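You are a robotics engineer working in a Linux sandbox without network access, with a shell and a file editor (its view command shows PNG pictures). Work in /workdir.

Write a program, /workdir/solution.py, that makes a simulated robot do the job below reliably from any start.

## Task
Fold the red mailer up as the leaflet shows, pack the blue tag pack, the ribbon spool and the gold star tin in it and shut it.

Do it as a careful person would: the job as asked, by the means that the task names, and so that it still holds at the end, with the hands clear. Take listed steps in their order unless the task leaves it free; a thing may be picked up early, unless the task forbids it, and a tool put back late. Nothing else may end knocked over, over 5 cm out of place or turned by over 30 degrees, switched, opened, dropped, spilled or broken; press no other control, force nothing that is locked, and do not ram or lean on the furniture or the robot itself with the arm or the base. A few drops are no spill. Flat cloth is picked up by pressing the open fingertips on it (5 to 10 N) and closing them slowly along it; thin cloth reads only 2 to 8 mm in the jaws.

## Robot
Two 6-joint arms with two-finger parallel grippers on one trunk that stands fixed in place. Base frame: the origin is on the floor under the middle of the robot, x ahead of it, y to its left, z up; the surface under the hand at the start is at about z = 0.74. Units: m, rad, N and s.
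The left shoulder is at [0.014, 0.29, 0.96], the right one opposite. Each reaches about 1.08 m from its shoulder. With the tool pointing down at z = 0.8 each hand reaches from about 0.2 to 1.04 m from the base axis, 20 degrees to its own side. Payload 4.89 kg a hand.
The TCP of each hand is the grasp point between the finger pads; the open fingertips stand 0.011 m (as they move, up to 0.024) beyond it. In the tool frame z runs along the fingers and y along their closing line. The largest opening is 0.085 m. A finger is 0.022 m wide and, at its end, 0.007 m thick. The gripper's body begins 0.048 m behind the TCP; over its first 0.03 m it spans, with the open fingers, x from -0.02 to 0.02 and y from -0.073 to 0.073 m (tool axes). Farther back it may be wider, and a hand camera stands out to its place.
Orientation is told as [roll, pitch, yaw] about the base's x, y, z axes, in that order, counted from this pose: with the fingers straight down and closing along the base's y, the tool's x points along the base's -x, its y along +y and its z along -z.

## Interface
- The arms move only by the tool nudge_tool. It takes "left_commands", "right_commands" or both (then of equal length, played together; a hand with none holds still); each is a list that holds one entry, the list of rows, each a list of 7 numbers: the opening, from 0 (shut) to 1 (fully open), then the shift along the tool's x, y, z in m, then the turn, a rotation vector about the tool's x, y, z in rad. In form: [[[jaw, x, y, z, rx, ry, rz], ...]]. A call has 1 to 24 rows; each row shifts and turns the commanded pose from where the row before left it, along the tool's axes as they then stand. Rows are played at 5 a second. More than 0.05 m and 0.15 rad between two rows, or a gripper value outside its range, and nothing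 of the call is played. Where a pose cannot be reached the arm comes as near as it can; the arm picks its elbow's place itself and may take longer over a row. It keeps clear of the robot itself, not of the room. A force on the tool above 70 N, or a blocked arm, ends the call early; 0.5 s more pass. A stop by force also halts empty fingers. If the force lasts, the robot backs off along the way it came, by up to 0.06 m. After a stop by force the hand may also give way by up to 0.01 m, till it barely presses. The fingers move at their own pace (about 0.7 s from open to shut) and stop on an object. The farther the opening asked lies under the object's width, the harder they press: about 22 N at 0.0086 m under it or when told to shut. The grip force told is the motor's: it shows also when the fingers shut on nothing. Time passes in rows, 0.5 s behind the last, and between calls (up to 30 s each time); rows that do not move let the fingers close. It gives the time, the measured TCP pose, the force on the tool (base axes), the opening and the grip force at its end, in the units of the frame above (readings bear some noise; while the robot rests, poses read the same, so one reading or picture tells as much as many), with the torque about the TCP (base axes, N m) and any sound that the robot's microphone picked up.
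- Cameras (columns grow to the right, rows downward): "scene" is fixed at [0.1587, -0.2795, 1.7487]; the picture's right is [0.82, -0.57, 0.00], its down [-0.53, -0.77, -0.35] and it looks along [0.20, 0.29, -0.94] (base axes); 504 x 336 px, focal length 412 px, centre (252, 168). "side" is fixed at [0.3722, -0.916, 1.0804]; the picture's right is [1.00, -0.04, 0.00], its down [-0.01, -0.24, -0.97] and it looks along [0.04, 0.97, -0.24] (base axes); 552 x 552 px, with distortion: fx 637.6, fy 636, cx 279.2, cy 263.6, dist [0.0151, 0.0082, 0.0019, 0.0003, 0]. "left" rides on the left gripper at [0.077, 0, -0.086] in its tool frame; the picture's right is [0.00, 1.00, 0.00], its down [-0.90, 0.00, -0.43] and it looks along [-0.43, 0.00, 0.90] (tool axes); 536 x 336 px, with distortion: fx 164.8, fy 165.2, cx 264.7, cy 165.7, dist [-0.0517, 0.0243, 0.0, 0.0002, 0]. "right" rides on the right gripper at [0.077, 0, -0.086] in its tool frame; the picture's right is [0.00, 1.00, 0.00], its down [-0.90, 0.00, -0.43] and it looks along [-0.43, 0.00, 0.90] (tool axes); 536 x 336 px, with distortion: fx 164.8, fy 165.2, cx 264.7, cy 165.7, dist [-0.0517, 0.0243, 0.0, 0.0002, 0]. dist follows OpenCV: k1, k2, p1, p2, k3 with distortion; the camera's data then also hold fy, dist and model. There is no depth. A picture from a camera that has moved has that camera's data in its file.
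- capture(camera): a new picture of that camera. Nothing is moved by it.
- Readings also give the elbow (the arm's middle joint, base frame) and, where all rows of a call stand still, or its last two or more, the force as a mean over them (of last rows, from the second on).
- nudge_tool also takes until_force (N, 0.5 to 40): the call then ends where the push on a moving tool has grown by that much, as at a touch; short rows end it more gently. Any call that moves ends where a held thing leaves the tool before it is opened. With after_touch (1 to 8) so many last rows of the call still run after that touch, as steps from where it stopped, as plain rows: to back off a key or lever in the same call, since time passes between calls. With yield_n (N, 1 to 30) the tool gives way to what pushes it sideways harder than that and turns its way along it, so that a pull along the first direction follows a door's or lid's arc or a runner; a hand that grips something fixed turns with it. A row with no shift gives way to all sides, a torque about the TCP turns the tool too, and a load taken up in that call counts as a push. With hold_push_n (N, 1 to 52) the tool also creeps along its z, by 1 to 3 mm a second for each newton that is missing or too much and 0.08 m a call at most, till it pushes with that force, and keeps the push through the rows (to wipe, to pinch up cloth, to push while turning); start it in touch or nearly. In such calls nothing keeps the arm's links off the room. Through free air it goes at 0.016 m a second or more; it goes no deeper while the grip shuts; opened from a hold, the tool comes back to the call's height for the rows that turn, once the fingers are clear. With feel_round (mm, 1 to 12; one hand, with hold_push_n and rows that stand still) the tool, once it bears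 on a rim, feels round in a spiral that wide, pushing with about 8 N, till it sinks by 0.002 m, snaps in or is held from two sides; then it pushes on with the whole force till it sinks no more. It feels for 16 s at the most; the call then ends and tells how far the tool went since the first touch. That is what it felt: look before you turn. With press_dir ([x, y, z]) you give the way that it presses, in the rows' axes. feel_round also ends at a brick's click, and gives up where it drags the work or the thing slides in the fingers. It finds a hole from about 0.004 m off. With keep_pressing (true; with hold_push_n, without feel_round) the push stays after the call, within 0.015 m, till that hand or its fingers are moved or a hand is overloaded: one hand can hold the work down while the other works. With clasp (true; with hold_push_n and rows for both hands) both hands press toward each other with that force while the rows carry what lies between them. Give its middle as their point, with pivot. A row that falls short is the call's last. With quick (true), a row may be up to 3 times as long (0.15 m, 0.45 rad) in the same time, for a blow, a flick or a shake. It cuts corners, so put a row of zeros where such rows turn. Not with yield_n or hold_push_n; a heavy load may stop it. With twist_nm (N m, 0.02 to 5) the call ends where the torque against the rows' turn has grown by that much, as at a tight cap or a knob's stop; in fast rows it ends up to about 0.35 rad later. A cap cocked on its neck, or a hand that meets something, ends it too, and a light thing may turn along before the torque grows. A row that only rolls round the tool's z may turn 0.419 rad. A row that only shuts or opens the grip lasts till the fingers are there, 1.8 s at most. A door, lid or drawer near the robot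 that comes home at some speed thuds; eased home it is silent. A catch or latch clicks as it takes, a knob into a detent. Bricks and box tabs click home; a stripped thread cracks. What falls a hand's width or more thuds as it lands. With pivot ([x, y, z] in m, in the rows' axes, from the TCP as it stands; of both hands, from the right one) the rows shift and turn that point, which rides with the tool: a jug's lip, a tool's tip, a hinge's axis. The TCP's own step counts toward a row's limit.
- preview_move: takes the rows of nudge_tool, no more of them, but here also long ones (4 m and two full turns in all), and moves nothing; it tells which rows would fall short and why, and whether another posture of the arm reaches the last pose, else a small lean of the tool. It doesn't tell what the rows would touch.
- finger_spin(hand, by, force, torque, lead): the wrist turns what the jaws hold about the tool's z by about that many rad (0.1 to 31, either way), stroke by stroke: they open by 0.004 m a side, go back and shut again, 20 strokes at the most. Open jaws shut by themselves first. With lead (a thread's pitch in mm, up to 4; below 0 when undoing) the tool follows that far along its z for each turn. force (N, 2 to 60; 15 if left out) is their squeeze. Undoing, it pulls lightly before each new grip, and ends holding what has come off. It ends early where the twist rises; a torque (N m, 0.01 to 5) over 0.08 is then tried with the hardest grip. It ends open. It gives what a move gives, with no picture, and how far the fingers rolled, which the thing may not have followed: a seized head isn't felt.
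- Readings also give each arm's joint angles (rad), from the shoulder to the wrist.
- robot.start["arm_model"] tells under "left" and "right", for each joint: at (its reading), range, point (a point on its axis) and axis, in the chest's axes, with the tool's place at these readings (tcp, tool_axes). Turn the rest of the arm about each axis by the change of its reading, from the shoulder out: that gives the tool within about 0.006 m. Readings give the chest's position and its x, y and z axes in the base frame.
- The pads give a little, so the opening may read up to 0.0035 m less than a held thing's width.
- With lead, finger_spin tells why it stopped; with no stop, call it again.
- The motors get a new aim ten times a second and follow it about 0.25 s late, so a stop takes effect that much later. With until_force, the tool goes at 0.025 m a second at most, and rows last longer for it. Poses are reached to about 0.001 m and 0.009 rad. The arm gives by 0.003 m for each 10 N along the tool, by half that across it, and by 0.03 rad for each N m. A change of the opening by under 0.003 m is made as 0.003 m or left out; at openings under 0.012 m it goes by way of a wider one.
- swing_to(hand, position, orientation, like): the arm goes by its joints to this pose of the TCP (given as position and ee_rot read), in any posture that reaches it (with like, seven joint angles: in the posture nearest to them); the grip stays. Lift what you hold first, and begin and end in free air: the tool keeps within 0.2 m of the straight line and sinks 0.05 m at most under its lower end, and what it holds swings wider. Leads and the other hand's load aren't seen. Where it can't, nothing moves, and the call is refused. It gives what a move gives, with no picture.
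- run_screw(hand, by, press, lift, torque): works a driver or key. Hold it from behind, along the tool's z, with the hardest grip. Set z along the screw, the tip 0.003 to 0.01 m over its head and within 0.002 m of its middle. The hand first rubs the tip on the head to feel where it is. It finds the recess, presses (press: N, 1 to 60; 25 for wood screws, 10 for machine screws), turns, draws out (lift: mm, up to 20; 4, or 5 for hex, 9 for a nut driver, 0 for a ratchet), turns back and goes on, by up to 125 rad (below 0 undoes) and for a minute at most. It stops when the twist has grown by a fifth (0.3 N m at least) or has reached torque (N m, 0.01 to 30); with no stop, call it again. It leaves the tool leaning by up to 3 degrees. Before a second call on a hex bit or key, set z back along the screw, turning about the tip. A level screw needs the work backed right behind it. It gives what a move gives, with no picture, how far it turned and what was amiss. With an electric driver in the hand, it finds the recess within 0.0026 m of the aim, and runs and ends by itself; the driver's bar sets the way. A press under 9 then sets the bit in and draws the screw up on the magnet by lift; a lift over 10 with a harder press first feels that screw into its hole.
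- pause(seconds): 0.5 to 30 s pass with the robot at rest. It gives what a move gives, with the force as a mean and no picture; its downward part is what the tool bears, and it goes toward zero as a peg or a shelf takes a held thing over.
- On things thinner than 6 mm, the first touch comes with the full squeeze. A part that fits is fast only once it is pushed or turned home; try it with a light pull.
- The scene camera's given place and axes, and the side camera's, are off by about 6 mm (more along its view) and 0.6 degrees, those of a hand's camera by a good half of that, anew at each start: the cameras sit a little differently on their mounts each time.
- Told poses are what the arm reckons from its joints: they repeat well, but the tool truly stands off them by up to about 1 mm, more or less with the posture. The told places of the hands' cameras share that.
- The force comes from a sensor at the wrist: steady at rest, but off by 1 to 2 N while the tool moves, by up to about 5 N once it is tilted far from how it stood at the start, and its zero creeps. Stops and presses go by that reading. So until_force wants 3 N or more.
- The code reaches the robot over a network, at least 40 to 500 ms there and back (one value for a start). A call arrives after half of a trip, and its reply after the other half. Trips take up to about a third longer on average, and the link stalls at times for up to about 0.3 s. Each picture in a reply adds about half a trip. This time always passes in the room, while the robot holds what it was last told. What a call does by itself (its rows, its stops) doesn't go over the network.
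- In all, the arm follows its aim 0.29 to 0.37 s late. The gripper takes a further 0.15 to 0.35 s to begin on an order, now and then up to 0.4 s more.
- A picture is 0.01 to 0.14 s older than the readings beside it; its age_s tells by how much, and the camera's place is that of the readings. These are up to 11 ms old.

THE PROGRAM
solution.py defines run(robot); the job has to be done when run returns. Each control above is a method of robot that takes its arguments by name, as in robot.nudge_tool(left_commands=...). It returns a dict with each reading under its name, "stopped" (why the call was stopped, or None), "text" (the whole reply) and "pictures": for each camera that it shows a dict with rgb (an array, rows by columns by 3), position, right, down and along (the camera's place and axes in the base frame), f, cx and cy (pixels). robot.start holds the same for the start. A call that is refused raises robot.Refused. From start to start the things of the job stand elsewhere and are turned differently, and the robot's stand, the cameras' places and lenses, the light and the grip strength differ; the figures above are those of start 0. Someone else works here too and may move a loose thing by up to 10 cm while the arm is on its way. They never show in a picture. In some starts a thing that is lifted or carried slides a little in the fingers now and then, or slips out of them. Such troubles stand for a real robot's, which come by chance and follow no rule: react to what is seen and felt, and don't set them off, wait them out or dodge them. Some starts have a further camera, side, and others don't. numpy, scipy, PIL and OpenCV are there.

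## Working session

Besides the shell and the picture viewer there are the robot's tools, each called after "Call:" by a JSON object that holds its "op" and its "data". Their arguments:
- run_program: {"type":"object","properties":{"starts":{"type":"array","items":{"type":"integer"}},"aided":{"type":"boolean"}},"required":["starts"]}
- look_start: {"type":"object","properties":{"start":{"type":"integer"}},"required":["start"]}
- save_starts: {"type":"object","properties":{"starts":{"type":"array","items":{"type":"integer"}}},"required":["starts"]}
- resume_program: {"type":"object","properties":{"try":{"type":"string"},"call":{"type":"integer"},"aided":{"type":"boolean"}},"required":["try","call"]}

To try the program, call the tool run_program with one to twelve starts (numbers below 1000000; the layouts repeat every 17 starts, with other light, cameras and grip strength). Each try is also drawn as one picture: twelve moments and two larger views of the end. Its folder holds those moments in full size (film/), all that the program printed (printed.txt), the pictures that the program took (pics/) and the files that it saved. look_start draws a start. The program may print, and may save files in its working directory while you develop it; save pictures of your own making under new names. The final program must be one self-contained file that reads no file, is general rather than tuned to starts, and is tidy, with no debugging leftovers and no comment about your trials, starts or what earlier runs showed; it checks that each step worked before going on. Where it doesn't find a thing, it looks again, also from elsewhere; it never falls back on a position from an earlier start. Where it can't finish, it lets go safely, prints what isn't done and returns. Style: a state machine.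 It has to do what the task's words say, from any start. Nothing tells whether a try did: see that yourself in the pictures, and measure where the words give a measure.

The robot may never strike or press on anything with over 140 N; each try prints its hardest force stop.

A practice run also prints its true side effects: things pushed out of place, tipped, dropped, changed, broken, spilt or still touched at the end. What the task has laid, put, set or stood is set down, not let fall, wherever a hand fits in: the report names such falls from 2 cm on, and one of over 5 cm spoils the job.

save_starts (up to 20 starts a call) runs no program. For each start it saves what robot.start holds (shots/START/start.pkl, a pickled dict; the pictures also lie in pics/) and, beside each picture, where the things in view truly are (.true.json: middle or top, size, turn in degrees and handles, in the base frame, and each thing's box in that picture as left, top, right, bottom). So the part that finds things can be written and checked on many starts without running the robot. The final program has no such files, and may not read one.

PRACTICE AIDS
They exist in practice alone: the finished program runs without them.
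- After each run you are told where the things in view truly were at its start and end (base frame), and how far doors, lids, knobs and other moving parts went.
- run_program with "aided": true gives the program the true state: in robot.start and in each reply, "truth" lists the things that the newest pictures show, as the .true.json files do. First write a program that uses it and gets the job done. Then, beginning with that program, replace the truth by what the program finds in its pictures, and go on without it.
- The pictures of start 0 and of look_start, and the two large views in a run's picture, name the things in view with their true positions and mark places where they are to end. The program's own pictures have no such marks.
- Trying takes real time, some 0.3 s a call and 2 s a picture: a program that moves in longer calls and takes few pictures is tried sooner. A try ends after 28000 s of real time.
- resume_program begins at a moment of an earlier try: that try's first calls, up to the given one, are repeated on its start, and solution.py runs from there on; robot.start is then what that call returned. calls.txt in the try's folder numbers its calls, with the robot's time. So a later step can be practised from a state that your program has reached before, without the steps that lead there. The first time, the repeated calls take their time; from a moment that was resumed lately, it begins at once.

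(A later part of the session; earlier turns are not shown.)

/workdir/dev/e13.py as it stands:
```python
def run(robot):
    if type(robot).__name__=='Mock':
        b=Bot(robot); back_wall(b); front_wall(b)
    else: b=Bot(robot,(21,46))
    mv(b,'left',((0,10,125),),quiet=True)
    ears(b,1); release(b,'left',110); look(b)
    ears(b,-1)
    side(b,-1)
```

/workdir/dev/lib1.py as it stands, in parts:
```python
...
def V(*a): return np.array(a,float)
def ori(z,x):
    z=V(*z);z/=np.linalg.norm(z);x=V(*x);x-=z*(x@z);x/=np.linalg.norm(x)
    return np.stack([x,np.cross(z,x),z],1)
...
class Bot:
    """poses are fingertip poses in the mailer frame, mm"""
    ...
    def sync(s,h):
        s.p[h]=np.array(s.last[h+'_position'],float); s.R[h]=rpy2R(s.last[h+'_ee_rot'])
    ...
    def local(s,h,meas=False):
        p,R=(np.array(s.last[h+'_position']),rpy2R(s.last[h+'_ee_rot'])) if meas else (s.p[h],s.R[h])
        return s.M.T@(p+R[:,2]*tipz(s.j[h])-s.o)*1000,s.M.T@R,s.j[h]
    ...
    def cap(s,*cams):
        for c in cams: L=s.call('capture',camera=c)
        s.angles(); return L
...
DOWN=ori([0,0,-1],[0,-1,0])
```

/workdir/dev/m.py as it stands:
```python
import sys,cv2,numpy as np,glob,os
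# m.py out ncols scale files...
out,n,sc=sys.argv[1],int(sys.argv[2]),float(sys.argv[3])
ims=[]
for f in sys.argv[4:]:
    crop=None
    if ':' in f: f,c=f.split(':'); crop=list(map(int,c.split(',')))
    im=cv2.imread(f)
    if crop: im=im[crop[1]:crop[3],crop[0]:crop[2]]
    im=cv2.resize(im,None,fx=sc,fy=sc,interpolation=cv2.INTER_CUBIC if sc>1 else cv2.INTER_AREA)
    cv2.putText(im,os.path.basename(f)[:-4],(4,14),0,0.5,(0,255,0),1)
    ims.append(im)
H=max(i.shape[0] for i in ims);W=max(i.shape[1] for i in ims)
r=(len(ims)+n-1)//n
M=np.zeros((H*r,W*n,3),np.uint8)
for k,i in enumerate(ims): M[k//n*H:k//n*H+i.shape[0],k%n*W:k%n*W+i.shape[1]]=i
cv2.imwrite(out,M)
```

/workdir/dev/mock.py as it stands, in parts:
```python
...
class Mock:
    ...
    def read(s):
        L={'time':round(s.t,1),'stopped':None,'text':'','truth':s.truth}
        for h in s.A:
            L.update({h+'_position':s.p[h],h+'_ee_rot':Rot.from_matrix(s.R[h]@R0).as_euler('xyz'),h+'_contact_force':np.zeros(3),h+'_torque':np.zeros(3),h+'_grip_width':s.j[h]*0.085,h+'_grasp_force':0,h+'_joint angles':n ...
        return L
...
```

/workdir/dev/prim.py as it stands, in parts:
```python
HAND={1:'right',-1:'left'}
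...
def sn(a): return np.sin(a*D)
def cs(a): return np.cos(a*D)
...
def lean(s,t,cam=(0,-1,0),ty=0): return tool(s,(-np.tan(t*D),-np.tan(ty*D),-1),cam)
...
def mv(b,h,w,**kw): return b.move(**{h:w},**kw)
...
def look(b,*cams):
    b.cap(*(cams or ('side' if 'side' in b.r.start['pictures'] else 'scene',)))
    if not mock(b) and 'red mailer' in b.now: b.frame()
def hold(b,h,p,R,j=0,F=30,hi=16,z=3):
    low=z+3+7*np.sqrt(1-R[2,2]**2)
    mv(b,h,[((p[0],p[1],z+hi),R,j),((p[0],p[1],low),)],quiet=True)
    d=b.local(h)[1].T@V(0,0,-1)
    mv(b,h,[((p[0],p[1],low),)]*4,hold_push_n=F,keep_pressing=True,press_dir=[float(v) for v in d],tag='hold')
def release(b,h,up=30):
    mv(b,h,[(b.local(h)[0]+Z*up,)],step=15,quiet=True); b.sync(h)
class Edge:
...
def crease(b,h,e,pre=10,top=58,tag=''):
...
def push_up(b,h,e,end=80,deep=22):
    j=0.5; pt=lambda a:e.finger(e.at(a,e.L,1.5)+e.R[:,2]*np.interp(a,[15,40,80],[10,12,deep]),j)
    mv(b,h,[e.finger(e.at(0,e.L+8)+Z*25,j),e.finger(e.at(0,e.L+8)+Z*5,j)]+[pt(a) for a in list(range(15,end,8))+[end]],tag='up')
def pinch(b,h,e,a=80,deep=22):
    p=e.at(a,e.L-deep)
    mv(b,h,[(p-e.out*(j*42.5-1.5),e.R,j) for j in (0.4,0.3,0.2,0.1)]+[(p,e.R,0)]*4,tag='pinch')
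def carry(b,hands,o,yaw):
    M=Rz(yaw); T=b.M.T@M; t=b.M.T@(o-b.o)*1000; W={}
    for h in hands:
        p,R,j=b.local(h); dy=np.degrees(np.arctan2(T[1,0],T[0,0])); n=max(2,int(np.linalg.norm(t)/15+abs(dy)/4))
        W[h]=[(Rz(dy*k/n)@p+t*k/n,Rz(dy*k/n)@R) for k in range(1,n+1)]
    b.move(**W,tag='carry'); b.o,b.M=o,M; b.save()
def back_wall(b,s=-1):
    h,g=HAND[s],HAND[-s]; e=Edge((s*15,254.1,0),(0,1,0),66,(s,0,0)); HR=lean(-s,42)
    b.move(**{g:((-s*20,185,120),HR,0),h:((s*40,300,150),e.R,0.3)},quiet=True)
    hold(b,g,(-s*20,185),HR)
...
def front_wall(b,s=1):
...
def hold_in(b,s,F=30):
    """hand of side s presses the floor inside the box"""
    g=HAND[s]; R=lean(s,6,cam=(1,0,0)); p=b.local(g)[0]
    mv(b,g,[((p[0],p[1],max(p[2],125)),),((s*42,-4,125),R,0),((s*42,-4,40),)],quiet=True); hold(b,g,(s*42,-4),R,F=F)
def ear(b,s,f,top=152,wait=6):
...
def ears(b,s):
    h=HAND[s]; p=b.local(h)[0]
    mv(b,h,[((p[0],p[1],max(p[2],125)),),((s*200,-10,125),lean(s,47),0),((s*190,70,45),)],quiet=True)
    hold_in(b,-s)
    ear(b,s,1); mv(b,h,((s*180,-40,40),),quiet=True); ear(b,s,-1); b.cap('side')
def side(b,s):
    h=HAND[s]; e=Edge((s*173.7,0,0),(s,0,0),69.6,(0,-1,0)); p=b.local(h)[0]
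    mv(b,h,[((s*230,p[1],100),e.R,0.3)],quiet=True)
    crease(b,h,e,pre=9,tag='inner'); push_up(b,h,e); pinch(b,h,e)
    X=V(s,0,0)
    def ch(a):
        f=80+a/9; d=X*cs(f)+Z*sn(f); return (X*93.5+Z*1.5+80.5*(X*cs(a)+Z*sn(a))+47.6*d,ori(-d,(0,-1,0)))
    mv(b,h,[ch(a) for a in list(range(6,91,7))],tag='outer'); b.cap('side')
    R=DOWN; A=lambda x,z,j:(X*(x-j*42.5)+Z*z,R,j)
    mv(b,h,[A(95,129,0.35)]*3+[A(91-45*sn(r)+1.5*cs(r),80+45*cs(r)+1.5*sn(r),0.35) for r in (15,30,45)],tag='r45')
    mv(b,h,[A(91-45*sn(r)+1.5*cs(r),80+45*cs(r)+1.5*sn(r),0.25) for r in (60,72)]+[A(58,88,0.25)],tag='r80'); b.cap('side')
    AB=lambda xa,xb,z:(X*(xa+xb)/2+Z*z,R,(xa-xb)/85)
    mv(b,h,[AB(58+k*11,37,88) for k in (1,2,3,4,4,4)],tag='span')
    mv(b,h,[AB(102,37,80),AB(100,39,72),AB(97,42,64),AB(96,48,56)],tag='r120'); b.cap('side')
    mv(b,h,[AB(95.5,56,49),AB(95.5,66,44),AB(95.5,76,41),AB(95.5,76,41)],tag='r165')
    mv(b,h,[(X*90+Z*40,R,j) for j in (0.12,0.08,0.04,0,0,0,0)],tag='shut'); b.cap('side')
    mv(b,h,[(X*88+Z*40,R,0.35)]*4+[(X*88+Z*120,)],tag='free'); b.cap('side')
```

View /workdir/runs/021_start9/pics/059_side.png

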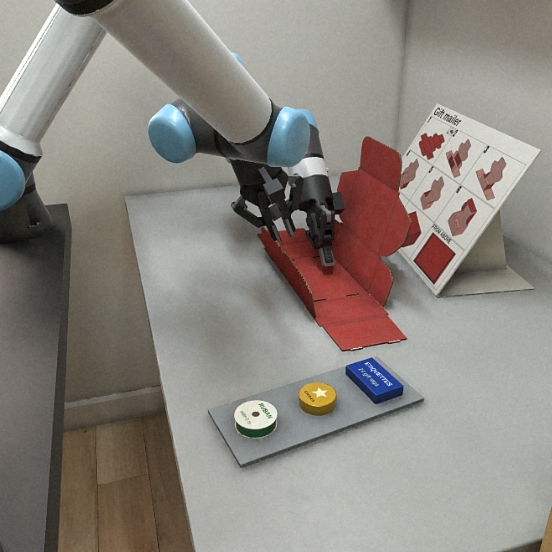

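```bash
cd /workdir && cat dev/lib1.py dev/prim.py dev/e13.py > solution.py && time python3 dev/mock.py 9 0 7 && tail -30 runs/021_start9/printed.txt | cut -c1-220
```

```text
9 calls 97 t 205 #87r45 arms -1 lk-w3 | #88r80 arms -9 lk-w3 | #90span arms 1 fa1-cam | #91r120 arms -5 lk-cam | #93r165 arms 1 lk-cam 
0 calls 97 t 205 #87r45 arms -1 lk-w3 | #88r80 arms -9 lk-w3 | #90span arms 1 fa1-cam | #91r120 arms -5 lk-cam | #93r165 arms 1 lk-cam 
7 calls 97 t 205 #87r45 arms -1 lk-w3 | #88r80 arms -9 lk-w3 | #90span arms 1 fa1-cam | #91r120 arms -5 lk-cam | #93r165 arms 1 lk-cam 
>>  @0,0,1 y-81
#4 hold t=6.2 |r 20.5,184.6,5.5 e0.0,0.0,0.0 F-0.2,-8.7,28.1  >>  @0,0,2 y-81
#6 table t=9.5 |l -15.0,313.7,2.3 e0.0,0.0,0.0 F-0.5,0.5,1.1 w25.3 TOUCH >>  @0,1,2 y-81
#7 edge t=11.2 |l -14.6,308.5,2.6 e0.0,0.0,0.0 F0.6,-0.2,1.9 w25.3 TOUCH >> 
#8 tuck L66.9 t=15.5 |l -15.7,277.5,56.6 e-0.7,5.8,6.5 F-2.1,12.5,11.9 w26.2  >> tuck=55 @1,0,2 y-80
>> tuck=25 @1,0,2 y-80
#10 up t=20.8 |l -14.7,243.6,48.5 e0.3,1.3,0.2 F-1.8,3.2,1.2 w43.5  >> tuck=78 @1,0,2 y-80
#11 pinch t=23.1 |l -14.7,261.7,44.5 e0.3,-0.0,-0.4 F0.9,-1.4,1.3 w3.2  >> tuck=79 @1,0,2 y-80
#15 hold t=28.3 |r 19.6,20.7,5.4 e0.0,0.0,0.0 F-0.9,-3.7,21.0  >> tuck=80 @-3,0,1 y-81
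#16 chain t=30.8 |l -14.5,150.2,210.8 e0.5,0.2,-1.6 F-2.1,0.1,-3.9 w2.9  >> B=54 lid=9 tuck=37 @-3,1,1 y-81
#17 carry t=34.4 |l 7.3,332.9,209.6 e0.3,0.9,-2.8 F-0.6,-1.9,-5.5 w2.9 |r 21.3,199.1,5.6 e0.3,0.2,0.1 F0.3,-2.0,17.3  >> B=55 lid=6 tuck=39 @-6,180,1 y-90
#22 hold t=40.6 |r 160.4,0.1,3.1 e0.0,0.0,0.0 F1.3,-7.7,31.1  >> B=30 lid=3 tuck=58 @-3,1,2 y-90
#23 over t=44.3 |l -15.0,-108.6,164.7 e-0.0,0.9,-1.0 F-1.0,2.3,-0.2 w2.9  >> B=135 lid=6 tuck=-12 Rw=-1 RBe=-1 Rt=1 @-3,1,2 y-90
>> 
#25 pause t=52.9  >> 
#26 back t=55.0 |l -15.0,71.5,235.3 e-0.0,0.7,-0.0 F-1.8,0.1,2.1 w2.9  >> B=81 lid=4 tuck=24 Rw=1 RBe=-1 Rt=1 @-3,1,2 y-90
#27 free t=56.6 |l -14.4,55.5,281.6 e0.6,0.8,-1.0 F-0.5,0.6,-1.1 w42.9  >> B=75 lid=1 tuck=12 Rw=1 RBe=-1 Rt=1 @-3,1,2 y-90
>> B=75 lid=1 tuck=12 Rw=1 RBe=-1 @-3,1,1 y-90
#33 hold t=67.7 |l 0.8,22.2,4.7 e0.0,0.0,0.0 F-0.1,-6.2,28.5  >> B=75 lid=1 Rw=1 RBe=-1 LBe=-1 @0,0,1 y-90
#36 table t=72.6 |r 35.0,-128.7,2.8 e0.0,0.0,0.0 F-0.2,-0.1,0.5 w24.0 TOUCH >> B=75 lid=1 RBe=-1 LBe=-1 @0,0,1 y-90
#37 edge t=73.9 |r 35.0,-125.9,2.7 e0.0,0.0,0.0 F0.4,1.1,0.7 w24.0 TOUCH >> 
#38 front L77.0 t=78.2 |r 35.0,-87.0,61.7 e0.0,-3.1,3.4 F2.7,-9.9,8.0 w25.3  >> F=54 B=75 lid=1 RBe=-1 LBe=-1 @-1,3,1 y-89
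#40 up t=82.9 |r 34.5,-43.5,66.6 e-0.5,-0.9,0.9 F-0.1,-3.4,1.6 w43.2  >> F=85 B=75 lid=1 RBe=-1 LBe=-1 @-1,3,1 y-89
#41 over t=85.0 |r 34.3,-9.4,47.2 e-0.7,0.5,1.6 F-0.8,-1.1,2.8 w17.6  >> F=134 B=75 lid=1 Rw=1 RBe=-1 LBe=-1 @-1,3,1 y-89
>> 
#43 pause t=93.6  >> 
#44 free t=95.7 |r 34.5,-77.1,109.8 e-0.5,0.2,0.4 F-0.3,-0.3,-0.5 w17.3  >> F=79 B=75 lid=1 RBe=-1 LBe=-1 @-1,3,1 y-89
>> F=79 B=74 lid=1 RBe=-1 LBe=-1 @-1,3,1 y-89
real	0m3.881s
user	0m3.179s
sys	0m0.217s
```

```bash
cd /workdir && python3 - <<'E'
s=open('dev/prim.py').read()
s=s.replace("R=lean(s,6,cam=(1,0,0))","R=lean(s,15,cam=(1,0,0))").replace("((s*42,-4,125),R,0),((s*42,-4,40),)],quiet=True); hold(b,g,(s*42,-4),R,F=F)","((s*46,-4,125),R,0),((s*46,-4,40),)],quiet=True); hold(b,g,(s*46,-4),R,F=F)")
i=s.index("    R=DOWN; A=lambda")
s=s[:i]+'''    def A(x,z,j,t=12): return (X*x+Z*z-(X*cs(t)-Z*sn(t))*j*42.5,lean(s,t),j)
    def AB(xa,za,xb,zb): return (X*(xa+xb)/2+Z*(za+zb)/2,lean(s,np.degrees(np.arctan2(zb-za,xa-xb))),np.hypot(xa-xb,za-zb)/85)
    mv(b,h,[A(95,129,0.35)]*3+[A(91-45*sn(r)+1.5*cs(r),80+45*cs(r)+1.5*sn(r),0.35) for r in (15,30,45)],tag='r45')
    mv(b,h,[A(91-45*sn(r)+1.5*cs(r),80+45*cs(r)+1.5*sn(r),0.25) for r in (60,72)]+[AB(58,86,37,89)],tag='r80'); b.cap('side')
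    mv(b,h,[AB(58+k*11,86-k,37,89) for k in (1,2,3,4,4,4)],tag='span')
    mv(b,h,[AB(102,72,37,80),AB(99,64,39,72),AB(97,57,42,64),AB(96,50,48,56)],tag='r120'); b.cap('side')
    mv(b,h,[AB(95.5,45,56,49),AB(95.5,42,66,44),AB(95.5,41,76,41),AB(95.5,41,76,41)],tag='r165')
    mv(b,h,[(X*90+Z*40,DOWN,j) for j in (0.12,0.08,0.04,0,0,0,0)],tag='shut'); b.cap('side')
    mv(b,h,[(X*88+Z*40,DOWN,0.35)]*4+[(X*88+Z*120,)],tag='free'); b.cap('side')
'''
open('dev/prim.py','w').write(s)
E
cat dev/lib1.py dev/prim.py dev/e13.py > solution.py && time python3 dev/mock.py 9 0
```

```text
9 calls 97 t 205  
0 calls 97 t 205  
real	0m2.062s
user	0m2.026s
sys	0m0.106s
```

Call:
{"op": "resume_program", "data": {"try": "021_start9", "call": 46, "aided": true}}

```text
start 9: the program ran to its end; ended at 226 s after 52 calls; force stops 0; side effects: gift mailer is still touched; gift mailer left inner is still touched; picture: runs/022_start9/film.png
truly, at the start (base frame, m): red mailer middle [0.441, 0.099, 0.741], turned -81.0 degrees; blue tag pack middle [0.577, -0.21, 0.756], turned -80.0 degrees; red mailer inside top [0.445, 0.1, 0.743], turned -81.0 degrees; ribbon spool middle [0.399, -0.24, 0.756], turned -80.0 degrees; gold star tin middle [0.488, -0.225, 0.756], turned -80.0 degrees; red mailer back wall middle [0.538, 0.115, 0.741], turned to -0.0 degrees (shut 90.0, open 0.0); red mailer left back ear middle [0.518, 0.231, 0.741], turned to 0.0 degrees (shut 90.0, open 0.0); red mailer lid middle [0.633, 0.131, 0.741], turned to -0.0 degrees (shut 90.0, open 0.0); red mailer left lid wing middle [0.616, 0.239, 0.741], turned to 0.0 degrees (shut 90.0, open 0.0); red mailer left outer wall middle [0.42, 0.227, 0.741], turned to 0.0 degrees (shut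 90.0, open 0.0); red mailer right back ear middle [0.556, -0.001, 0.741], turned to 0.0 degrees (shut 90.0, open 0.0); red mailer right lid wing middle [0.651, 0.023, 0.741], turned to 0.0 degrees (shut 90.0, open 0.0); red mailer left wall top middle [0.414, 0.267, 0.741], turned to 0.0 degrees (shut 90.0, open 0.0); goods board middle [0.488, -0.225, 0.744], turned -80.0 degrees; red mailer tuck flap middle [0.725, 0.146, 0.741], turned to -0.0 degrees (shut 90.0, open 0.0); red mailer right outer wall middle [0.463, -0.029, 0.741], turned to 0.0 degrees (shut 90.0, open 0.0)
truly, at the end (base frame, m): red mailer middle [0.626, 0.134, 0.741], turned -89.0 degrees; blue tag pack middle [0.577, -0.21, 0.756], turned -80.0 degrees; red mailer inside top [0.63, 0.134, 0.743], turned -89.0 degrees; ribbon spool middle [0.399, -0.24, 0.756], turned -80.0 degrees; gold star tin middle [0.488, -0.225, 0.756], turned -80.0 degrees; red mailer left inner wall middle [0.625, 0.247, 0.811], turned to 92.7 degrees (shut 90.0, open 0.0); red mailer left front ear middle [0.582, 0.224, 0.782], turned to 87.1 degrees (shut 90.0, open 0.0); red mailer left outer wall middle [0.625, 0.253, 0.767], turned to 44.7 degrees (shut 90.0, open 0.0); red mailer left back ear middle [0.673, 0.222, 0.784], turned to 93.4 degrees (shut 90.0, open 0.0); red mailer right front ear middle [0.584, 0.044, 0.782], turned to 91.3 degrees (shut 90.0, open 0.0); red mailer left wall top middle [0.624, 0.28, 0.796], turned to 23.9 degrees (shut 90.0, open 0.0); red mailer right back ear middle [0.676, 0.041, 0.784], turned to 83.9 degrees (shut 90.0, open 0.0); red mailer right outer wall middle [0.628, 0.004, 0.742], turned to 0.3 degrees (shut 90.0, open 0.0); red mailer front wall middle [0.556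, 0.133, 0.777], turned to 75.9 degrees (shut 90.0, open 0.0); red mailer back wall middle [0.701, 0.135, 0.776], turned to 68.7 degrees (shut 90.0, open 0.0); red mailer right wall top middle [0.628, -0.036, 0.742], turned to -0.0 degrees (shut 90.0, open 0.0)
truly, parts that move: red mailer back wall turns from 90 (shut) to 0 (open) degrees: -0 at the start, -0 to 134.7 on the way, 68.7 at the end; red mailer left back ear turns from 90 (shut) to 0 (open) degrees: 0 at the start, -0.6 to 147.2 on the way, 93.4 at the end; red mailer lid turns from 90 (shut) to 0 (open) degrees: -0 at the start, -0 to 9.1 on the way, 1 at the end; red mailer left lid wing turns from 90 (shut) to 0 (open) degrees: 0 at the start, 0 to 0 on the way, 0 at the end; red mailer left outer wall turns from 90 (shut) to 0 (open) degrees: 0 at the start, 0 to 90.3 on the way, 44.7 at the end; red mailer right back ear turns from 90 (shut) to 0 (open) degrees: 0 at the start, -0.8 to 143.3 on the way, 83.9 at the end; red mailer right lid wing turns from 90 (shut) to 0 (open) degrees: 0 at the start, -1.1 to 1.4 on the way, 1.4 at the end; red mailer left wall top turns from 90 (shut) to 0 (open) degrees: 0 at the start, -3.8 to 27.9 on the way, 23.9 at the end

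#70 pause t=162.8  >> 
#71 free t=164.6 |l -173.9,25.8,37.9 e-1.1,-0.2,-0.1 F-1.3,2.1,-0.1  >> F=70 B=68 RBe=84 LBe=87 RFe=92 @0,1,1 y-89
#73 ear90 t=168.6 |l -94.8,-23.9,24.8 e-0.4,-0.4,-0.1 F-2.7,1.0,-0.1  >> F=79 B=68 RBe=84 LBe=87 RFe=92 LFe=89 @0,1,1 y-89
#74 ear t=170.2 |l -59.3,-38.3,25.6 e-0.9,-0.2,-0.3 F-2.5,2.5,0.3  >> F=72 B=68 RBe=84 LBe=87 RFe=92 LFe=152 @0,1,1 y-89
#75 pause t=176.8  >> 
#76 free t=178.6 |l -173.7,-26.0,37.5 e-1.0,-0.1,-0.5 F-1.5,1.6,0.3  >> F=72 B=68 RBe=84 LBe=87 RFe=92 LFe=89 @0,1,1 y-89
>> 
#80 table t=183.0 |l -238.4,0.1,2.5 e0.0,0.0,0.0 F-0.9,1.9,3.1 w25.9 TOUCH >> 
#81 edge t=184.8 |l -230.7,0.0,2.5 e0.0,0.0,0.0 F-1.4,-0.5,2.2 w25.9 TOUCH >> 
#82 inner L69.6 t=189.1 |l -198.2,0.3,59.7 e-4.9,0.3,6.3 F-13.6,-2.8,14.7 w27.5  >> F=72 B=68 RBe=84 LBe=87 RFe=91 LFe=89 Lt=2 Li=52 @2,1,1 y-89
#84 up t=193.6 |l -163.0,-0.4,51.7 e-0.5,-0.4,-0.1 F-2.4,0.1,0.6 w43.2  >> F=72 B=68 RBe=84 LBe=87 RFe=91 LFe=89 Lo=8 Lt=13 Li=54 @2,1,1 y-89
#85 pinch t=195.9 |l -178.5,-0.4,48.0 e3.5,-0.4,-0.4 F7.3,1.3,0.7 w2.9  >> F=72 B=68 RBe=84 LBe=87 RFe=91 LFe=89 Lo=8 Lt=12 Li=58 @0,2,1 y-89
#86 outer t=199.1 |l -94.5,-0.4,130.4 e-1.0,-0.4,0.8 F-2.8,-1.9,-5.2 w2.9  >> F=72 B=68 RBe=84 LBe=88 RFe=91 LFe=89 Ro=4 Lo=85 Lt=-4 Li=4 @-1,2,9 y-89 tilt4
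>> 
#88 r45 t=201.3 |l -46.6,-0.2,116.4 e-0.9,-0.2,0.4 F-1.1,1.0,2.1 w30.1  >> F=72 B=68 RBe=84 LBe=91 RFe=91 LFe=91 Lo=90 Lt=8 Li=35 @-1,2,1 y-89
#89 r80 t=202.7 |l -47.9,0.1,88.6 e0.0,0.0,0.0 F-0.5,0.9,2.7 w20.8 stopped in row 3 (left hand): the held thing left the tool; the commanded pose is now the measured one >> F=72 B=68 RBe=84 LBe=87 RFe=91 LFe=89 Lo=78 Lt=28 Li=66 @-1,2,1 y-89
>> 
#91 span t=204.6 |l -69.6,-0.1,85.9 e-0.1,-0.1,0.4 F-0.3,-0.5,2.3 w65.9  >> F=72 B=68 RBe=84 LBe=87 RFe=91 LFe=89 Lo=47 Lt=27 Li=81 @-1,2,1 y-89
#92 r120 t=206.2 |l -72.0,0.3,56.5 e-0.0,0.3,3.5 F-0.6,-1.2,7.6 w52.8  >> F=78 B=73 RBe=84 LBe=131 RFe=91 LFe=130 Lo=65 Lt=26 Li=88 @-1,2,1 y-89
>> 
#94 r165 t=208.3 |l -85.5,0.5,43.0 e0.2,0.5,2.0 F-0.0,-0.4,8.0 w35.8  >> F=76 B=69 RBe=84 LBe=100 RFe=91 LFe=93 Lo=48 Lt=24 Li=92 @-1,2,1 y-89
#95 shut t=224.8 |l -90.4,0.3,42.4 e-0.4,0.3,2.4 F-2.4,1.0,5.6 w35.2  >> F=76 B=69 RBe=84 LBe=92 RFe=91 LFe=86 Lo=44 Lt=24 Li=92 @-1,2,1 y-89
>> 
#97 free t=226.3 |l -88.3,0.5,42.7 e0.0,0.0,0.0 F-0.5,-1.5,3.5 w35.2 stopped in row 3 (left hand): the held thing left the tool; the commanded pose is now the measured one >> F=76 B=69 RBe=84 LBe=93 RFe=91 LFe=87 Lo=45 Lt=24 Li=93 @-1,2,1 y-89
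>>
```

```bash
cd /workdir && head -32 runs/022_start9/printed.txt | cut -c1-220; ls runs/022_start9/pics/*side.png; python3 dev/m.py tmp/a.png 3 1.6 $(ls runs/022_start9/pics/*side.png | tail -6 | sed 's/$/:190,110,440,360/')
```

```text
#51 hold t=109.6 |l -45.3,-4.1,4.7 e0.0,0.0,0.0 F-1.5,-6.4,29.7  >> F=79 B=74 Rw=1 RBe=-1 LBe=-1 @-1,3,1 y-89
#52 ear90 t=113.1 |r 94.2,23.1,25.6 e-0.2,-0.4,0.7 F-0.7,-0.1,0.3  >> F=79 B=78 Rw=1 RBe=89 LBe=-1 @-1,3,1 y-89
#53 ear t=114.7 |r 58.6,37.6,27.0 e0.1,-0.5,1.0 F-1.3,-0.8,0.0  >> F=79 B=69 Rw=1 RBe=143 LBe=-1 @-1,3,1 y-89
#54 pause t=121.3  >> 
#55 free t=123.1 |r 172.6,25.3,38.8 e-0.1,-0.7,0.8 F-2.3,-0.4,0.2  >> F=79 B=69 RBe=84 LBe=-1 @-1,3,1 y-89
#57 ear90 t=127.1 |r 94.7,-23.8,26.3 e0.3,-0.3,1.4 F-1.0,0.1,0.4  >> F=80 B=69 RBe=84 LBe=-1 RFe=89 @-1,3,1 y-89
#58 ear t=128.7 |r 58.7,-38.6,26.9 e0.2,-0.5,0.9 F-0.7,1.4,1.1  >> F=71 B=69 RBe=84 LBe=-1 RFe=155 @-1,3,1 y-89
#59 pause t=135.3  >> 
#60 free t=137.1 |r 172.7,-26.6,38.8 e-0.0,-0.6,0.8 F-2.9,0.3,-0.3  >> F=70 B=69 RBe=84 LBe=-1 RFe=92 @-1,3,1 y-89
>> 
>> F=70 B=69 lid=1 RBe=84 LBe=-1 RFe=92 @-1,3,1 y-89
#67 hold t=151.1 |r 46.2,-4.6,4.9 e0.0,0.0,0.0 F3.1,-7.6,29.7  >> F=70 B=69 RBe=84 LBe=-1 RFe=92 @0,0,1 y-89
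#68 ear90 t=153.7 |l -94.8,22.8,25.5 e-0.4,-0.7,0.6 F-2.7,1.9,-0.6  >> F=70 B=78 RBe=84 LBe=89 RFe=92 @0,1,1 y-89
#69 ear t=156.2 |l -59.4,37.9,25.0 e-0.9,-0.2,-1.0 F-0.9,1.0,0.9  >> F=70 B=69 RBe=84 LBe=147 RFe=92 @0,1,1 y-89
#70 pause t=162.8  >> 
#71 free t=164.6 |l -173.9,25.8,37.9 e-1.1,-0.2,-0.1 F-1.3,2.1,-0.1  >> F=70 B=68 RBe=84 LBe=87 RFe=92 @0,1,1 y-89
#73 ear90 t=168.6 |l -94.8,-23.9,24.8 e-0.4,-0.4,-0.1 F-2.7,1.0,-0.1  >> F=79 B=68 RBe=84 LBe=87 RFe=92 LFe=89 @0,1,1 y-89
#74 ear t=170.2 |l -59.3,-38.3,25.6 e-0.9,-0.2,-0.3 F-2.5,2.5,0.3  >> F=72 B=68 RBe=84 LBe=87 RFe=92 LFe=152 @0,1,1 y-89
#75 pause t=176.8  >> 
#76 free t=178.6 |l -173.7,-26.0,37.5 e-1.0,-0.1,-0.5 F-1.5,1.6,0.3  >> F=72 B=68 RBe=84 LBe=87 RFe=92 LFe=89 @0,1,1 y-89
>> 
#80 table t=183.0 |l -238.4,0.1,2.5 e0.0,0.0,0.0 F-0.9,1.9,3.1 w25.9 TOUCH >> 
#81 edge t=184.8 |l -230.7,0.0,2.5 e0.0,0.0,0.0 F-1.4,-0.5,2.2 w25.9 TOUCH >> 
#82 inner L69.6 t=189.1 |l -198.2,0.3,59.7 e-4.9,0.3,6.3 F-13.6,-2.8,14.7 w27.5  >> F=72 B=68 RBe=84 LBe=87 RFe=91 LFe=89 Lt=2 Li=52 @2,1,1 y-89
#84 up t=193.6 |l -163.0,-0.4,51.7 e-0.5,-0.4,-0.1 F-2.4,0.1,0.6 w43.2  >> F=72 B=68 RBe=84 LBe=87 RFe=91 LFe=89 Lo=8 Lt=13 Li=54 @2,1,1 y-89
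#85 pinch t=195.9 |l -178.5,-0.4,48.0 e3.5,-0.4,-0.4 F7.3,1.3,0.7 w2.9  >> F=72 B=68 RBe=84 LBe=87 RFe=91 LFe=89 Lo=8 Lt=12 Li=58 @0,2,1 y-89
#86 outer t=199.1 |l -94.5,-0.4,130.4 e-1.0,-0.4,0.8 F-2.8,-1.9,-5.2 w2.9  >> F=72 B=68 RBe=84 LBe=88 RFe=91 LFe=89 Ro=4 Lo=85 Lt=-4 Li=4 @-1,2,9 y-89 tilt4
>> 
#88 r45 t=201.3 |l -46.6,-0.2,116.4 e-0.9,-0.2,0.4 F-1.1,1.0,2.1 w30.1  >> F=72 B=68 RBe=84 LBe=91 RFe=91 LFe=91 Lo=90 Lt=8 Li=35 @-1,2,1 y-89
#89 r80 t=202.7 |l -47.9,0.1,88.6 e0.0,0.0,0.0 F-0.5,0.9,2.7 w20.8 stopped in row 3 (left hand): the held thing left the tool; the commanded pose is now the measured one >> F=72 B=68 RBe=84 LBe=87 RFe=91 LFe=89 Lo=78 Lt=
>> 
#91 span t=204.6 |l -69.6,-0.1,85.9 e-0.1,-0.1,0.4 F-0.3,-0.5,2.3 w65.9  >> F=72 B=68 RBe=84 LBe=87 RFe=91 LFe=89 Lo=47 Lt=27 Li=81 @-1,2,1 y-89
runs/022_start9/pics/060_side.png
runs/022_start9/pics/080_side.png
runs/022_start9/pics/082_side.png
runs/022_start9/pics/099_side.png
runs/022_start9/pics/111_side.png
runs/022_start9/pics/114_side.png
runs/022_start9/pics/117_side.png
runs/022_start9/pics/121_side.png
runs/022_start9/pics/123_side.png
```

View /workdir/tmp/a.png

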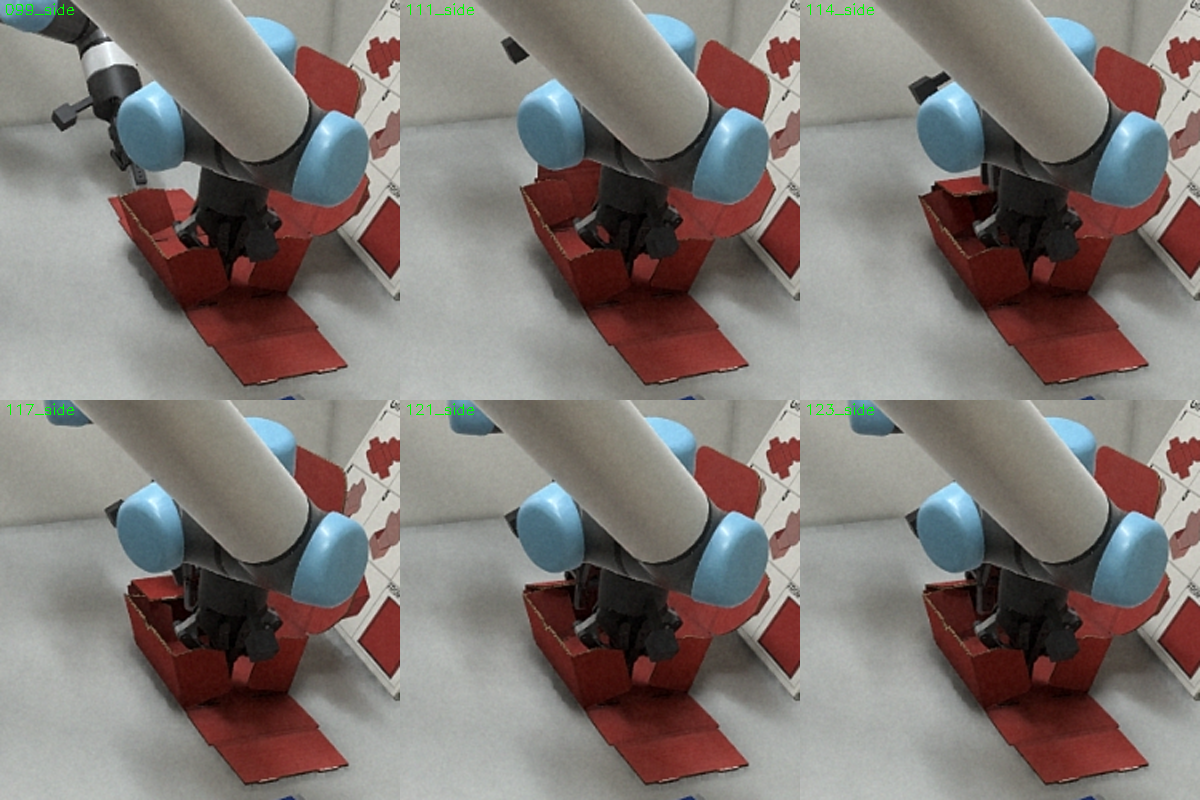

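```bash
cd /workdir
python3 - <<'E'
s=open('dev/prim.py').read()
i=s.index("def side(b,s):")
s=s[:i]+'''def side_crease(b,s):
    h=HAND[s]; e=Edge((s*173.7,0,0),(s,0,0),69.6,(0,-1,0)); p=b.local(h)[0]
    mv(b,h,[((s*230,p[1],100),e.R,0.3)],quiet=True)
    crease(b,h,e,pre=9,tag='inner')
def side_roll(b,s):
    h=HAND[s]; X=V(s,0,0); P=lambda q:X*q[0]+Z*q[1]
    def Bt(q,w,t): return (P(V(*q)+V(cs(t),-sn(t))*w/2),lean(s,t),w/85)
    def AB(a,q): d=V(*a)-V(*q); return Bt(q,np.hypot(*d),np.degrees(np.arctan2(-d[1],d[0])))
    def ch(a,rho,r): return V(93.5,1.5)+77*V(cs(a),sn(a))+r*V(cs(a+rho),sn(a+rho))+3*V(sn(a+rho),-cs(a+rho))
    def rl(rho,r=42):
        lt=np.interp(rho,[0,90,135,180],[0,25,47,90]); return V(93.5-7.3*sn(lt),74.4+7.3*cs(lt))+r*V(-sn(rho),cs(rho))+1.5*V(cs(rho),sn(rho))
    mv(b,h,[Bt((262,30),0,45),Bt((255,8),0,45),Bt((230,8),0,45)],tag='under')
    mv(b,h,[Bt(ch(*c),w,t) for c,w,t in (((0,25,60),0,45),((8,25,60),0,45),((16,25,58),0,48),((30,26,54),0,50),((45,30,48),20,53),((60,35,44),45,53),((75,42,42),57,53))]+[AB((96,60),rl(50))],tag='outer'); b.cap('side')
    mv(b,h,[AB((96,z),rl(r)) for r,z in ((65,60),(80,59),(95,57),(110,53))],tag='r110')
    mv(b,h,[AB((96,z),rl(r,44)) for r,z in ((122,49),(135,44),(147,38),(157,35))],tag='r157'); b.cap('side')
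    mv(b,h,[AB((95.5,z),rl(r,46)) for r,z in ((165,32),(171,30),(171,30))],tag='r171')
    mv(b,h,[(X*90+Z*29,DOWN,j) for j in (0.12,0.06,0,0,0,0)],tag='shut'); b.cap('side')
    mv(b,h,[(X*90+Z*29,DOWN,0.35)]*4+[(X*90+Z*120,)],tag='free'); b.cap('side')
'''
open('dev/prim.py','w').write(s)
E
cat > dev/e14.py <<'E'
def run(robot):
    if type(robot).__name__=='Mock':
        b=Bot(robot); back_wall(b); front_wall(b); mv(b,'left',((0,10,125),),quiet=True)
        ears(b,1); release(b,'left',110); look(b); ears(b,-1); side_crease(b,-1)
    else: b=Bot(robot,(22,83))
    side_roll(b,-1)
E
cat dev/lib1.py dev/prim.py dev/e14.py > solution.py && python3 dev/mock.py 9; sed -n 80,85p runs/022_start9/calls.txt
```

```text
9 calls 93 t 197  
80 183.0 s nudge_tool
81 184.8 s nudge_tool
82 189.1 s nudge_tool
83 190.6 s nudge_tool
84 193.6 s nudge_tool
85 195.9 s nudge_tool
```

Call:
{"op": "resume_program", "data": {"try": "022_start9", "call": 83, "aided": true}}

```text
start 9: the program ran to its end; ended at 206 s after 11 calls; force stops 2, the hardest at 100 N; side effects: gift mailer right side is still touched; gift mailer right front ear is still touched; gift mailer right back ear is still touched; picture: runs/023_start9/film.png
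truly, at the start (base frame, m): red mailer middle [0.441, 0.099, 0.741], turned -81.0 degrees; blue tag pack middle [0.577, -0.21, 0.756], turned -80.0 degrees; red mailer inside top [0.445, 0.1, 0.743], turned -81.0 degrees; ribbon spool middle [0.399, -0.24, 0.756], turned -80.0 degrees; gold star tin middle [0.488, -0.225, 0.756], turned -80.0 degrees; red mailer back wall middle [0.538, 0.115, 0.741], turned to -0.0 degrees (shut 90.0, open 0.0); red mailer left back ear middle [0.518, 0.231, 0.741], turned to 0.0 degrees (shut 90.0, open 0.0); red mailer lid middle [0.633, 0.131, 0.741], turned to -0.0 degrees (shut 90.0, open 0.0); red mailer left lid wing middle [0.616, 0.239, 0.741], turned to 0.0 degrees (shut 90.0, open 0.0); red mailer left outer wall middle [0.42, 0.227, 0.741], turned to 0.0 degrees (shut 90.0, open 0.0); red mailer right back ear middle [0.556, -0.001, 0.741], turned to 0.0 degrees (shut 90.0, open 0.0); red mailer right lid wing middle [0.651, 0.023, 0.741], turned to 0.0 degrees (shut 90.0, open 0.0); red mailer left wall top middle [0.414, 0.267, 0.741], turned to 0.0 degrees (shut 90.0, open 0.0); goods board middle [0.488, -0.225, 0.744], turned -80.0 degrees; red mailer tuck flap middle [0.725, 0.146, 0.741], turned to -0.0 degrees (shut 90.0, open 0.0); red mailer right outer wall middle [0.463, -0.029, 0.741], turned to 0.0 degrees (shut 90.0, open 0.0)
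truly, at the end (base frame, m): red mailer middle [0.627, 0.181, 0.742], turned -88.0 degrees; blue tag pack middle [0.577, -0.21, 0.756], turned -80.0 degrees; red mailer inside top [0.631, 0.181, 0.743], turned -88.0 degrees; ribbon spool middle [0.399, -0.24, 0.756], turned -80.0 degrees; gold star tin middle [0.488, -0.225, 0.756], turned -80.0 degrees; red mailer right outer wall middle [0.632, 0.051, 0.741], turned to 0.0 degrees (shut 90.0, open 0.0); red mailer right front ear middle [0.574, 0.066, 0.78], turned to 34.9 degrees (shut 90.0, open 0.0); red mailer right back ear middle [0.682, 0.075, 0.781], turned to 49.0 degrees (shut 90.0, open 0.0); red mailer right wall top middle [0.633, 0.011, 0.741], turned to -0.0 degrees (shut 90.0, open 0.0); red mailer left inner wall middle [0.622, 0.312, 0.833], turned to 64.0 degrees (shut 90.0, open 0.0); red mailer lid middle [0.725, 0.185, 0.869], turned to -0.2 degrees (shut 90.0, open 0.0); red mailer right inner wall middle [0.634, -0.028, 0.742], turned to 0.0 degrees (shut 90.0, open 0.0); red mailer front wall middle [0.555, 0.178, 0.776], turned to 72.9 degrees (shut 90.0, open 0.0); red mailer left front ear middle [0.579, 0.27, 0.783], turned to 87.8 degrees (shut 90.0, open 0.0); red mailer left back ear middle [0.668, 0.274, 0.783], turned to 86.7 degrees (shut 90.0, open 0.0); red mailer back wall middle [0.698, 0.184, 0.777], turned to 74.2 degrees (shut 90.0, open 0.0)
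truly, parts that move: red mailer back wall turns from 90 (shut) to 0 (open) degrees: -0 at the start, -0 to 77.9 on the way, 74.2 at the end; red mailer left back ear turns from 90 (shut) to 0 (open) degrees: 0 at the start, -0.6 to 147.2 on the way, 86.7 at the end; red mailer lid turns from 90 (shut) to 0 (open) degrees: -0 at the start, -0.2 to 1.1 on the way, -0.2 at the end; red mailer left lid wing turns from 90 (shut) to 0 (open) degrees: 0 at the start, 0 to 0 on the way, 0 at the end; red mailer left outer wall turns from 90 (shut) to 0 (open) degrees: 0 at the start, 0 to 92.5 on the way, 89.7 at the end; red mailer right back ear turns from 90 (shut) to 0 (open) degrees: 0 at the start, -0.7 to 143.3 on the way, 49 at the end; red mailer right lid wing turns from 90 (shut) to 0 (open) degrees: 0 at the start, 0 to 1.4 on the way, 1.4 at the end; red mailer left wall top turns from 90 (shut) to 0 (open) degrees: 0 at the start, 0 to 13.2 on the way, 12.2 at the end
#84 under t=192.6 |l -230.3,-0.5,8.0 e-0.3,-0.5,0.0 F-2.1,2.0,0.1  >> F=72 B=68 RBe=84 LBe=87 RFe=91 LFe=89 Lo=1 Lt=1 Li=23 @2,1,1 y-89
#85 outer t=194.9 |l -78.8,0.1,87.6 e-0.5,0.1,2.8 F-4.8,3.6,5.8 w64.3  >> F=73 B=69 RBe=84 LBe=93 RFe=91 LFe=95 Lo=68 Lt=13 Li=88 @2,1,1 y-89
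>> F=73 B=69 RBe=84 LBe=91 RFe=91 LFe=93 Lo=68 Lt=13 Li=88 @2,1,1 y-89
#87 r110 t=197.7 |l -69.0,-0.1,68.4 e3.7,-0.1,8.2 F4.0,-1.9,19.0 w52.8  >> F=73 B=69 RBe=84 LBe=95 RFe=91 LFe=89 Lo=81 Lt=10 Li=95 @2,2,1 y-89
#88 r157 t=199.1 |l -62.6,1.7,70.8 e0.0,0.0,0.0 F-1.3,1.9,7.8 w35.5 stopped in row 4 (left hand): the force on the tool passed its limit at 79 N (the readings are from after the stop); the commanded pose is now the measured one >> F=73 B=70 RBe=84 LBe=100 RFe=91 LFe=89 Lo=84 Lt=9 Li=95 @0,3,1 y-90
>> F=73 B=70 RBe=84 LBe=101 RFe=91 LFe=89 Lo=84 Lt=9 Li=95 @0,3,1 y-90
#90 r171 t=200.3 |l -62.6,3.6,68.4 e0.0,0.0,0.0 F-1.4,0.0,2.0 w18.2 stopped in row 3 (left hand): the force on the tool passed its limit at 100 N (the readings are from after the stop); the commanded pose is now the measured one >> F=72 B=75 RBe=66 LBe=99 RFe=56 LFe=98 Lo=92 Lt=11 Li=91 @-28,5,2 y-89
#91 shut t=203.3 |l -91.1,4.6,50.8 e0.0,0.0,0.0 F-0.3,-0.5,1.5 stopped in row 4 (left hand): the held thing left the tool; the commanded pose is now the measured one >> F=73 B=74 RBe=51 LBe=90 RFe=36 LFe=90 Lo=90 Lt=12 Li=114 @-46,6,1 y-89
>> F=73 B=74 RBe=51 LBe=90 RFe=36 LFe=90 Lo=90 Lt=12 Li=115 @-46,6,1 y-89
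#93 free t=205.6 |l -90.2,0.4,120.6 e-0.2,0.4,0.6 F-0.1,0.0,-0.1 w30.1  >> F=73 RBe=49 LBe=87 RFe=35 LFe=88 Li=64 @-48,4,2 y-88
>>
```

```bash
cd /workdir && ls runs/023_start9/pics runs/023_start9/film; python3 dev/m.py tmp/a.png 3 2 $(ls runs/023_start9/pics/*side.png | tail -4 | head -3| sed 's/$/:200,130,400,330/') $(ls runs/023_start9/film/*.png | sed -n '3p;5p;6p' | sed 's/$/:130,60,330,260/')
```

```text
runs/023_start9/film:
00_97s.png
01_103s.png
02_110s.png
03_121s.png
04_129s.png
05_137s.png
06_149s.png
07_163s.png
08_177s.png
09_189s.png
10_199s.png
11_206s.png

runs/023_start9/pics:
111_side.json
111_side.png
115_side.json
115_side.png
118_side.json
118_side.png
120_side.json
120_side.png
```

```bash
cd /workdir && python3 -c "
import cv2;print(cv2.imread('runs/023_start9/film/10_199s.png').shape)"; python3 dev/m.py tmp/a.png 2 3 $(ls runs/023_start9/pics/*side.png | head -2| sed 's/$/:200,130,400,330/') runs/023_start9/film/10_199s.png:130,60,330,260 runs/023_start9/film/11_206s.png:130,60,330,260
```

```text
(400, 640, 3)
```

View /workdir/tmp/a.png

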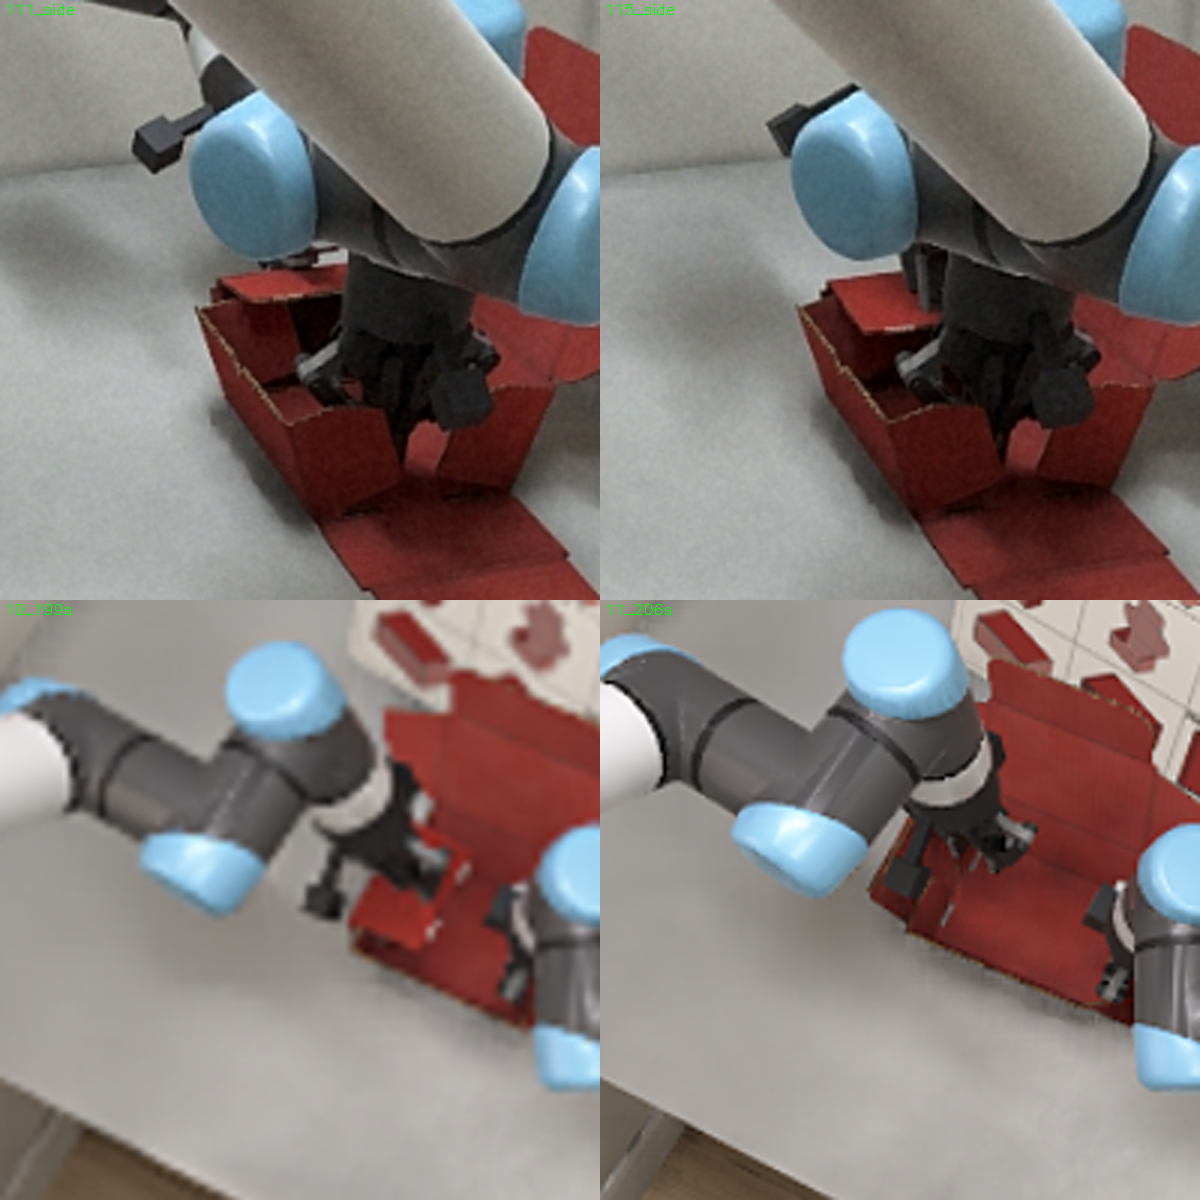

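```bash
cd /workdir
python3 - <<'E'
s=open('dev/prim.py').read()
a=s.index("    mv(b,h,[Bt((262,30)"); c=s.index("    mv(b,h,[AB((96,z),rl(r)) for r,z in ((65")
s=s[:a]+'''    p,R,j=b.local(h)
    mv(b,h,[(p,R,0.3)]*3+[(p+X*15+Z*30,)],tag='let'); b.sync(h)
    mv(b,h,[Bt((205,140),30,30),Bt((205,88),64,55)],tag='out')
    mv(b,h,[Bt((140,88),64,55),Bt((100,90),64,55)],step=15,tag='in')
    mv(b,h,[Bt((80,98),62,55),AB((96,60),rl(50))],step=10,tag='outer'); b.cap('side')
'''+s[c:]
s+='''def side_lift(b,s):
    h=HAND[s]; e=Edge((s*173.7,0,0),(s,0,0),69.6,(0,-1,0)); X=V(s,0,0)
    push_up(b,h,e); pinch(b,h,e)
    def ch(a):
        f=80+a/9; d=X*cs(f)+Z*sn(f); return (X*93.5+Z*1.5+78*(X*cs(a)+Z*sn(a))+47.6*d,ori(-d,(0,-1,0)))
    mv(b,h,[ch(a) for a in list(range(6,91,7))],tag='outer')
'''
s=s.replace("""    mv(b,h,[AB((96,z),rl(r,44)) for r,z in ((122,49),(135,44),(147,38),(157,35))],tag='r157'); b.cap('side')
""","""    for r,z in ((122,49),(135,44),(147,38),(157,35)):
        L=mv(b,h,[AB((96,z),rl(r,44))],tag='r%d'%r)
        if np.linalg.norm(L[h+'_contact_force'])>30: b.cap('side',HAND[-s]); return
    b.cap('side')
""")
open('dev/prim.py','w').write(s)
s=open('dev/e14.py').read().replace("side_crease(b,-1)","side_crease(b,-1); side_lift(b,-1)").replace("(22,83)","(22,86)")
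open('dev/e14.py','w').write(s)
E
cat dev/lib1.py dev/prim.py dev/e14.py > solution.py && python3 dev/mock.py 9
```

```text
9 calls 101 t 211  
```

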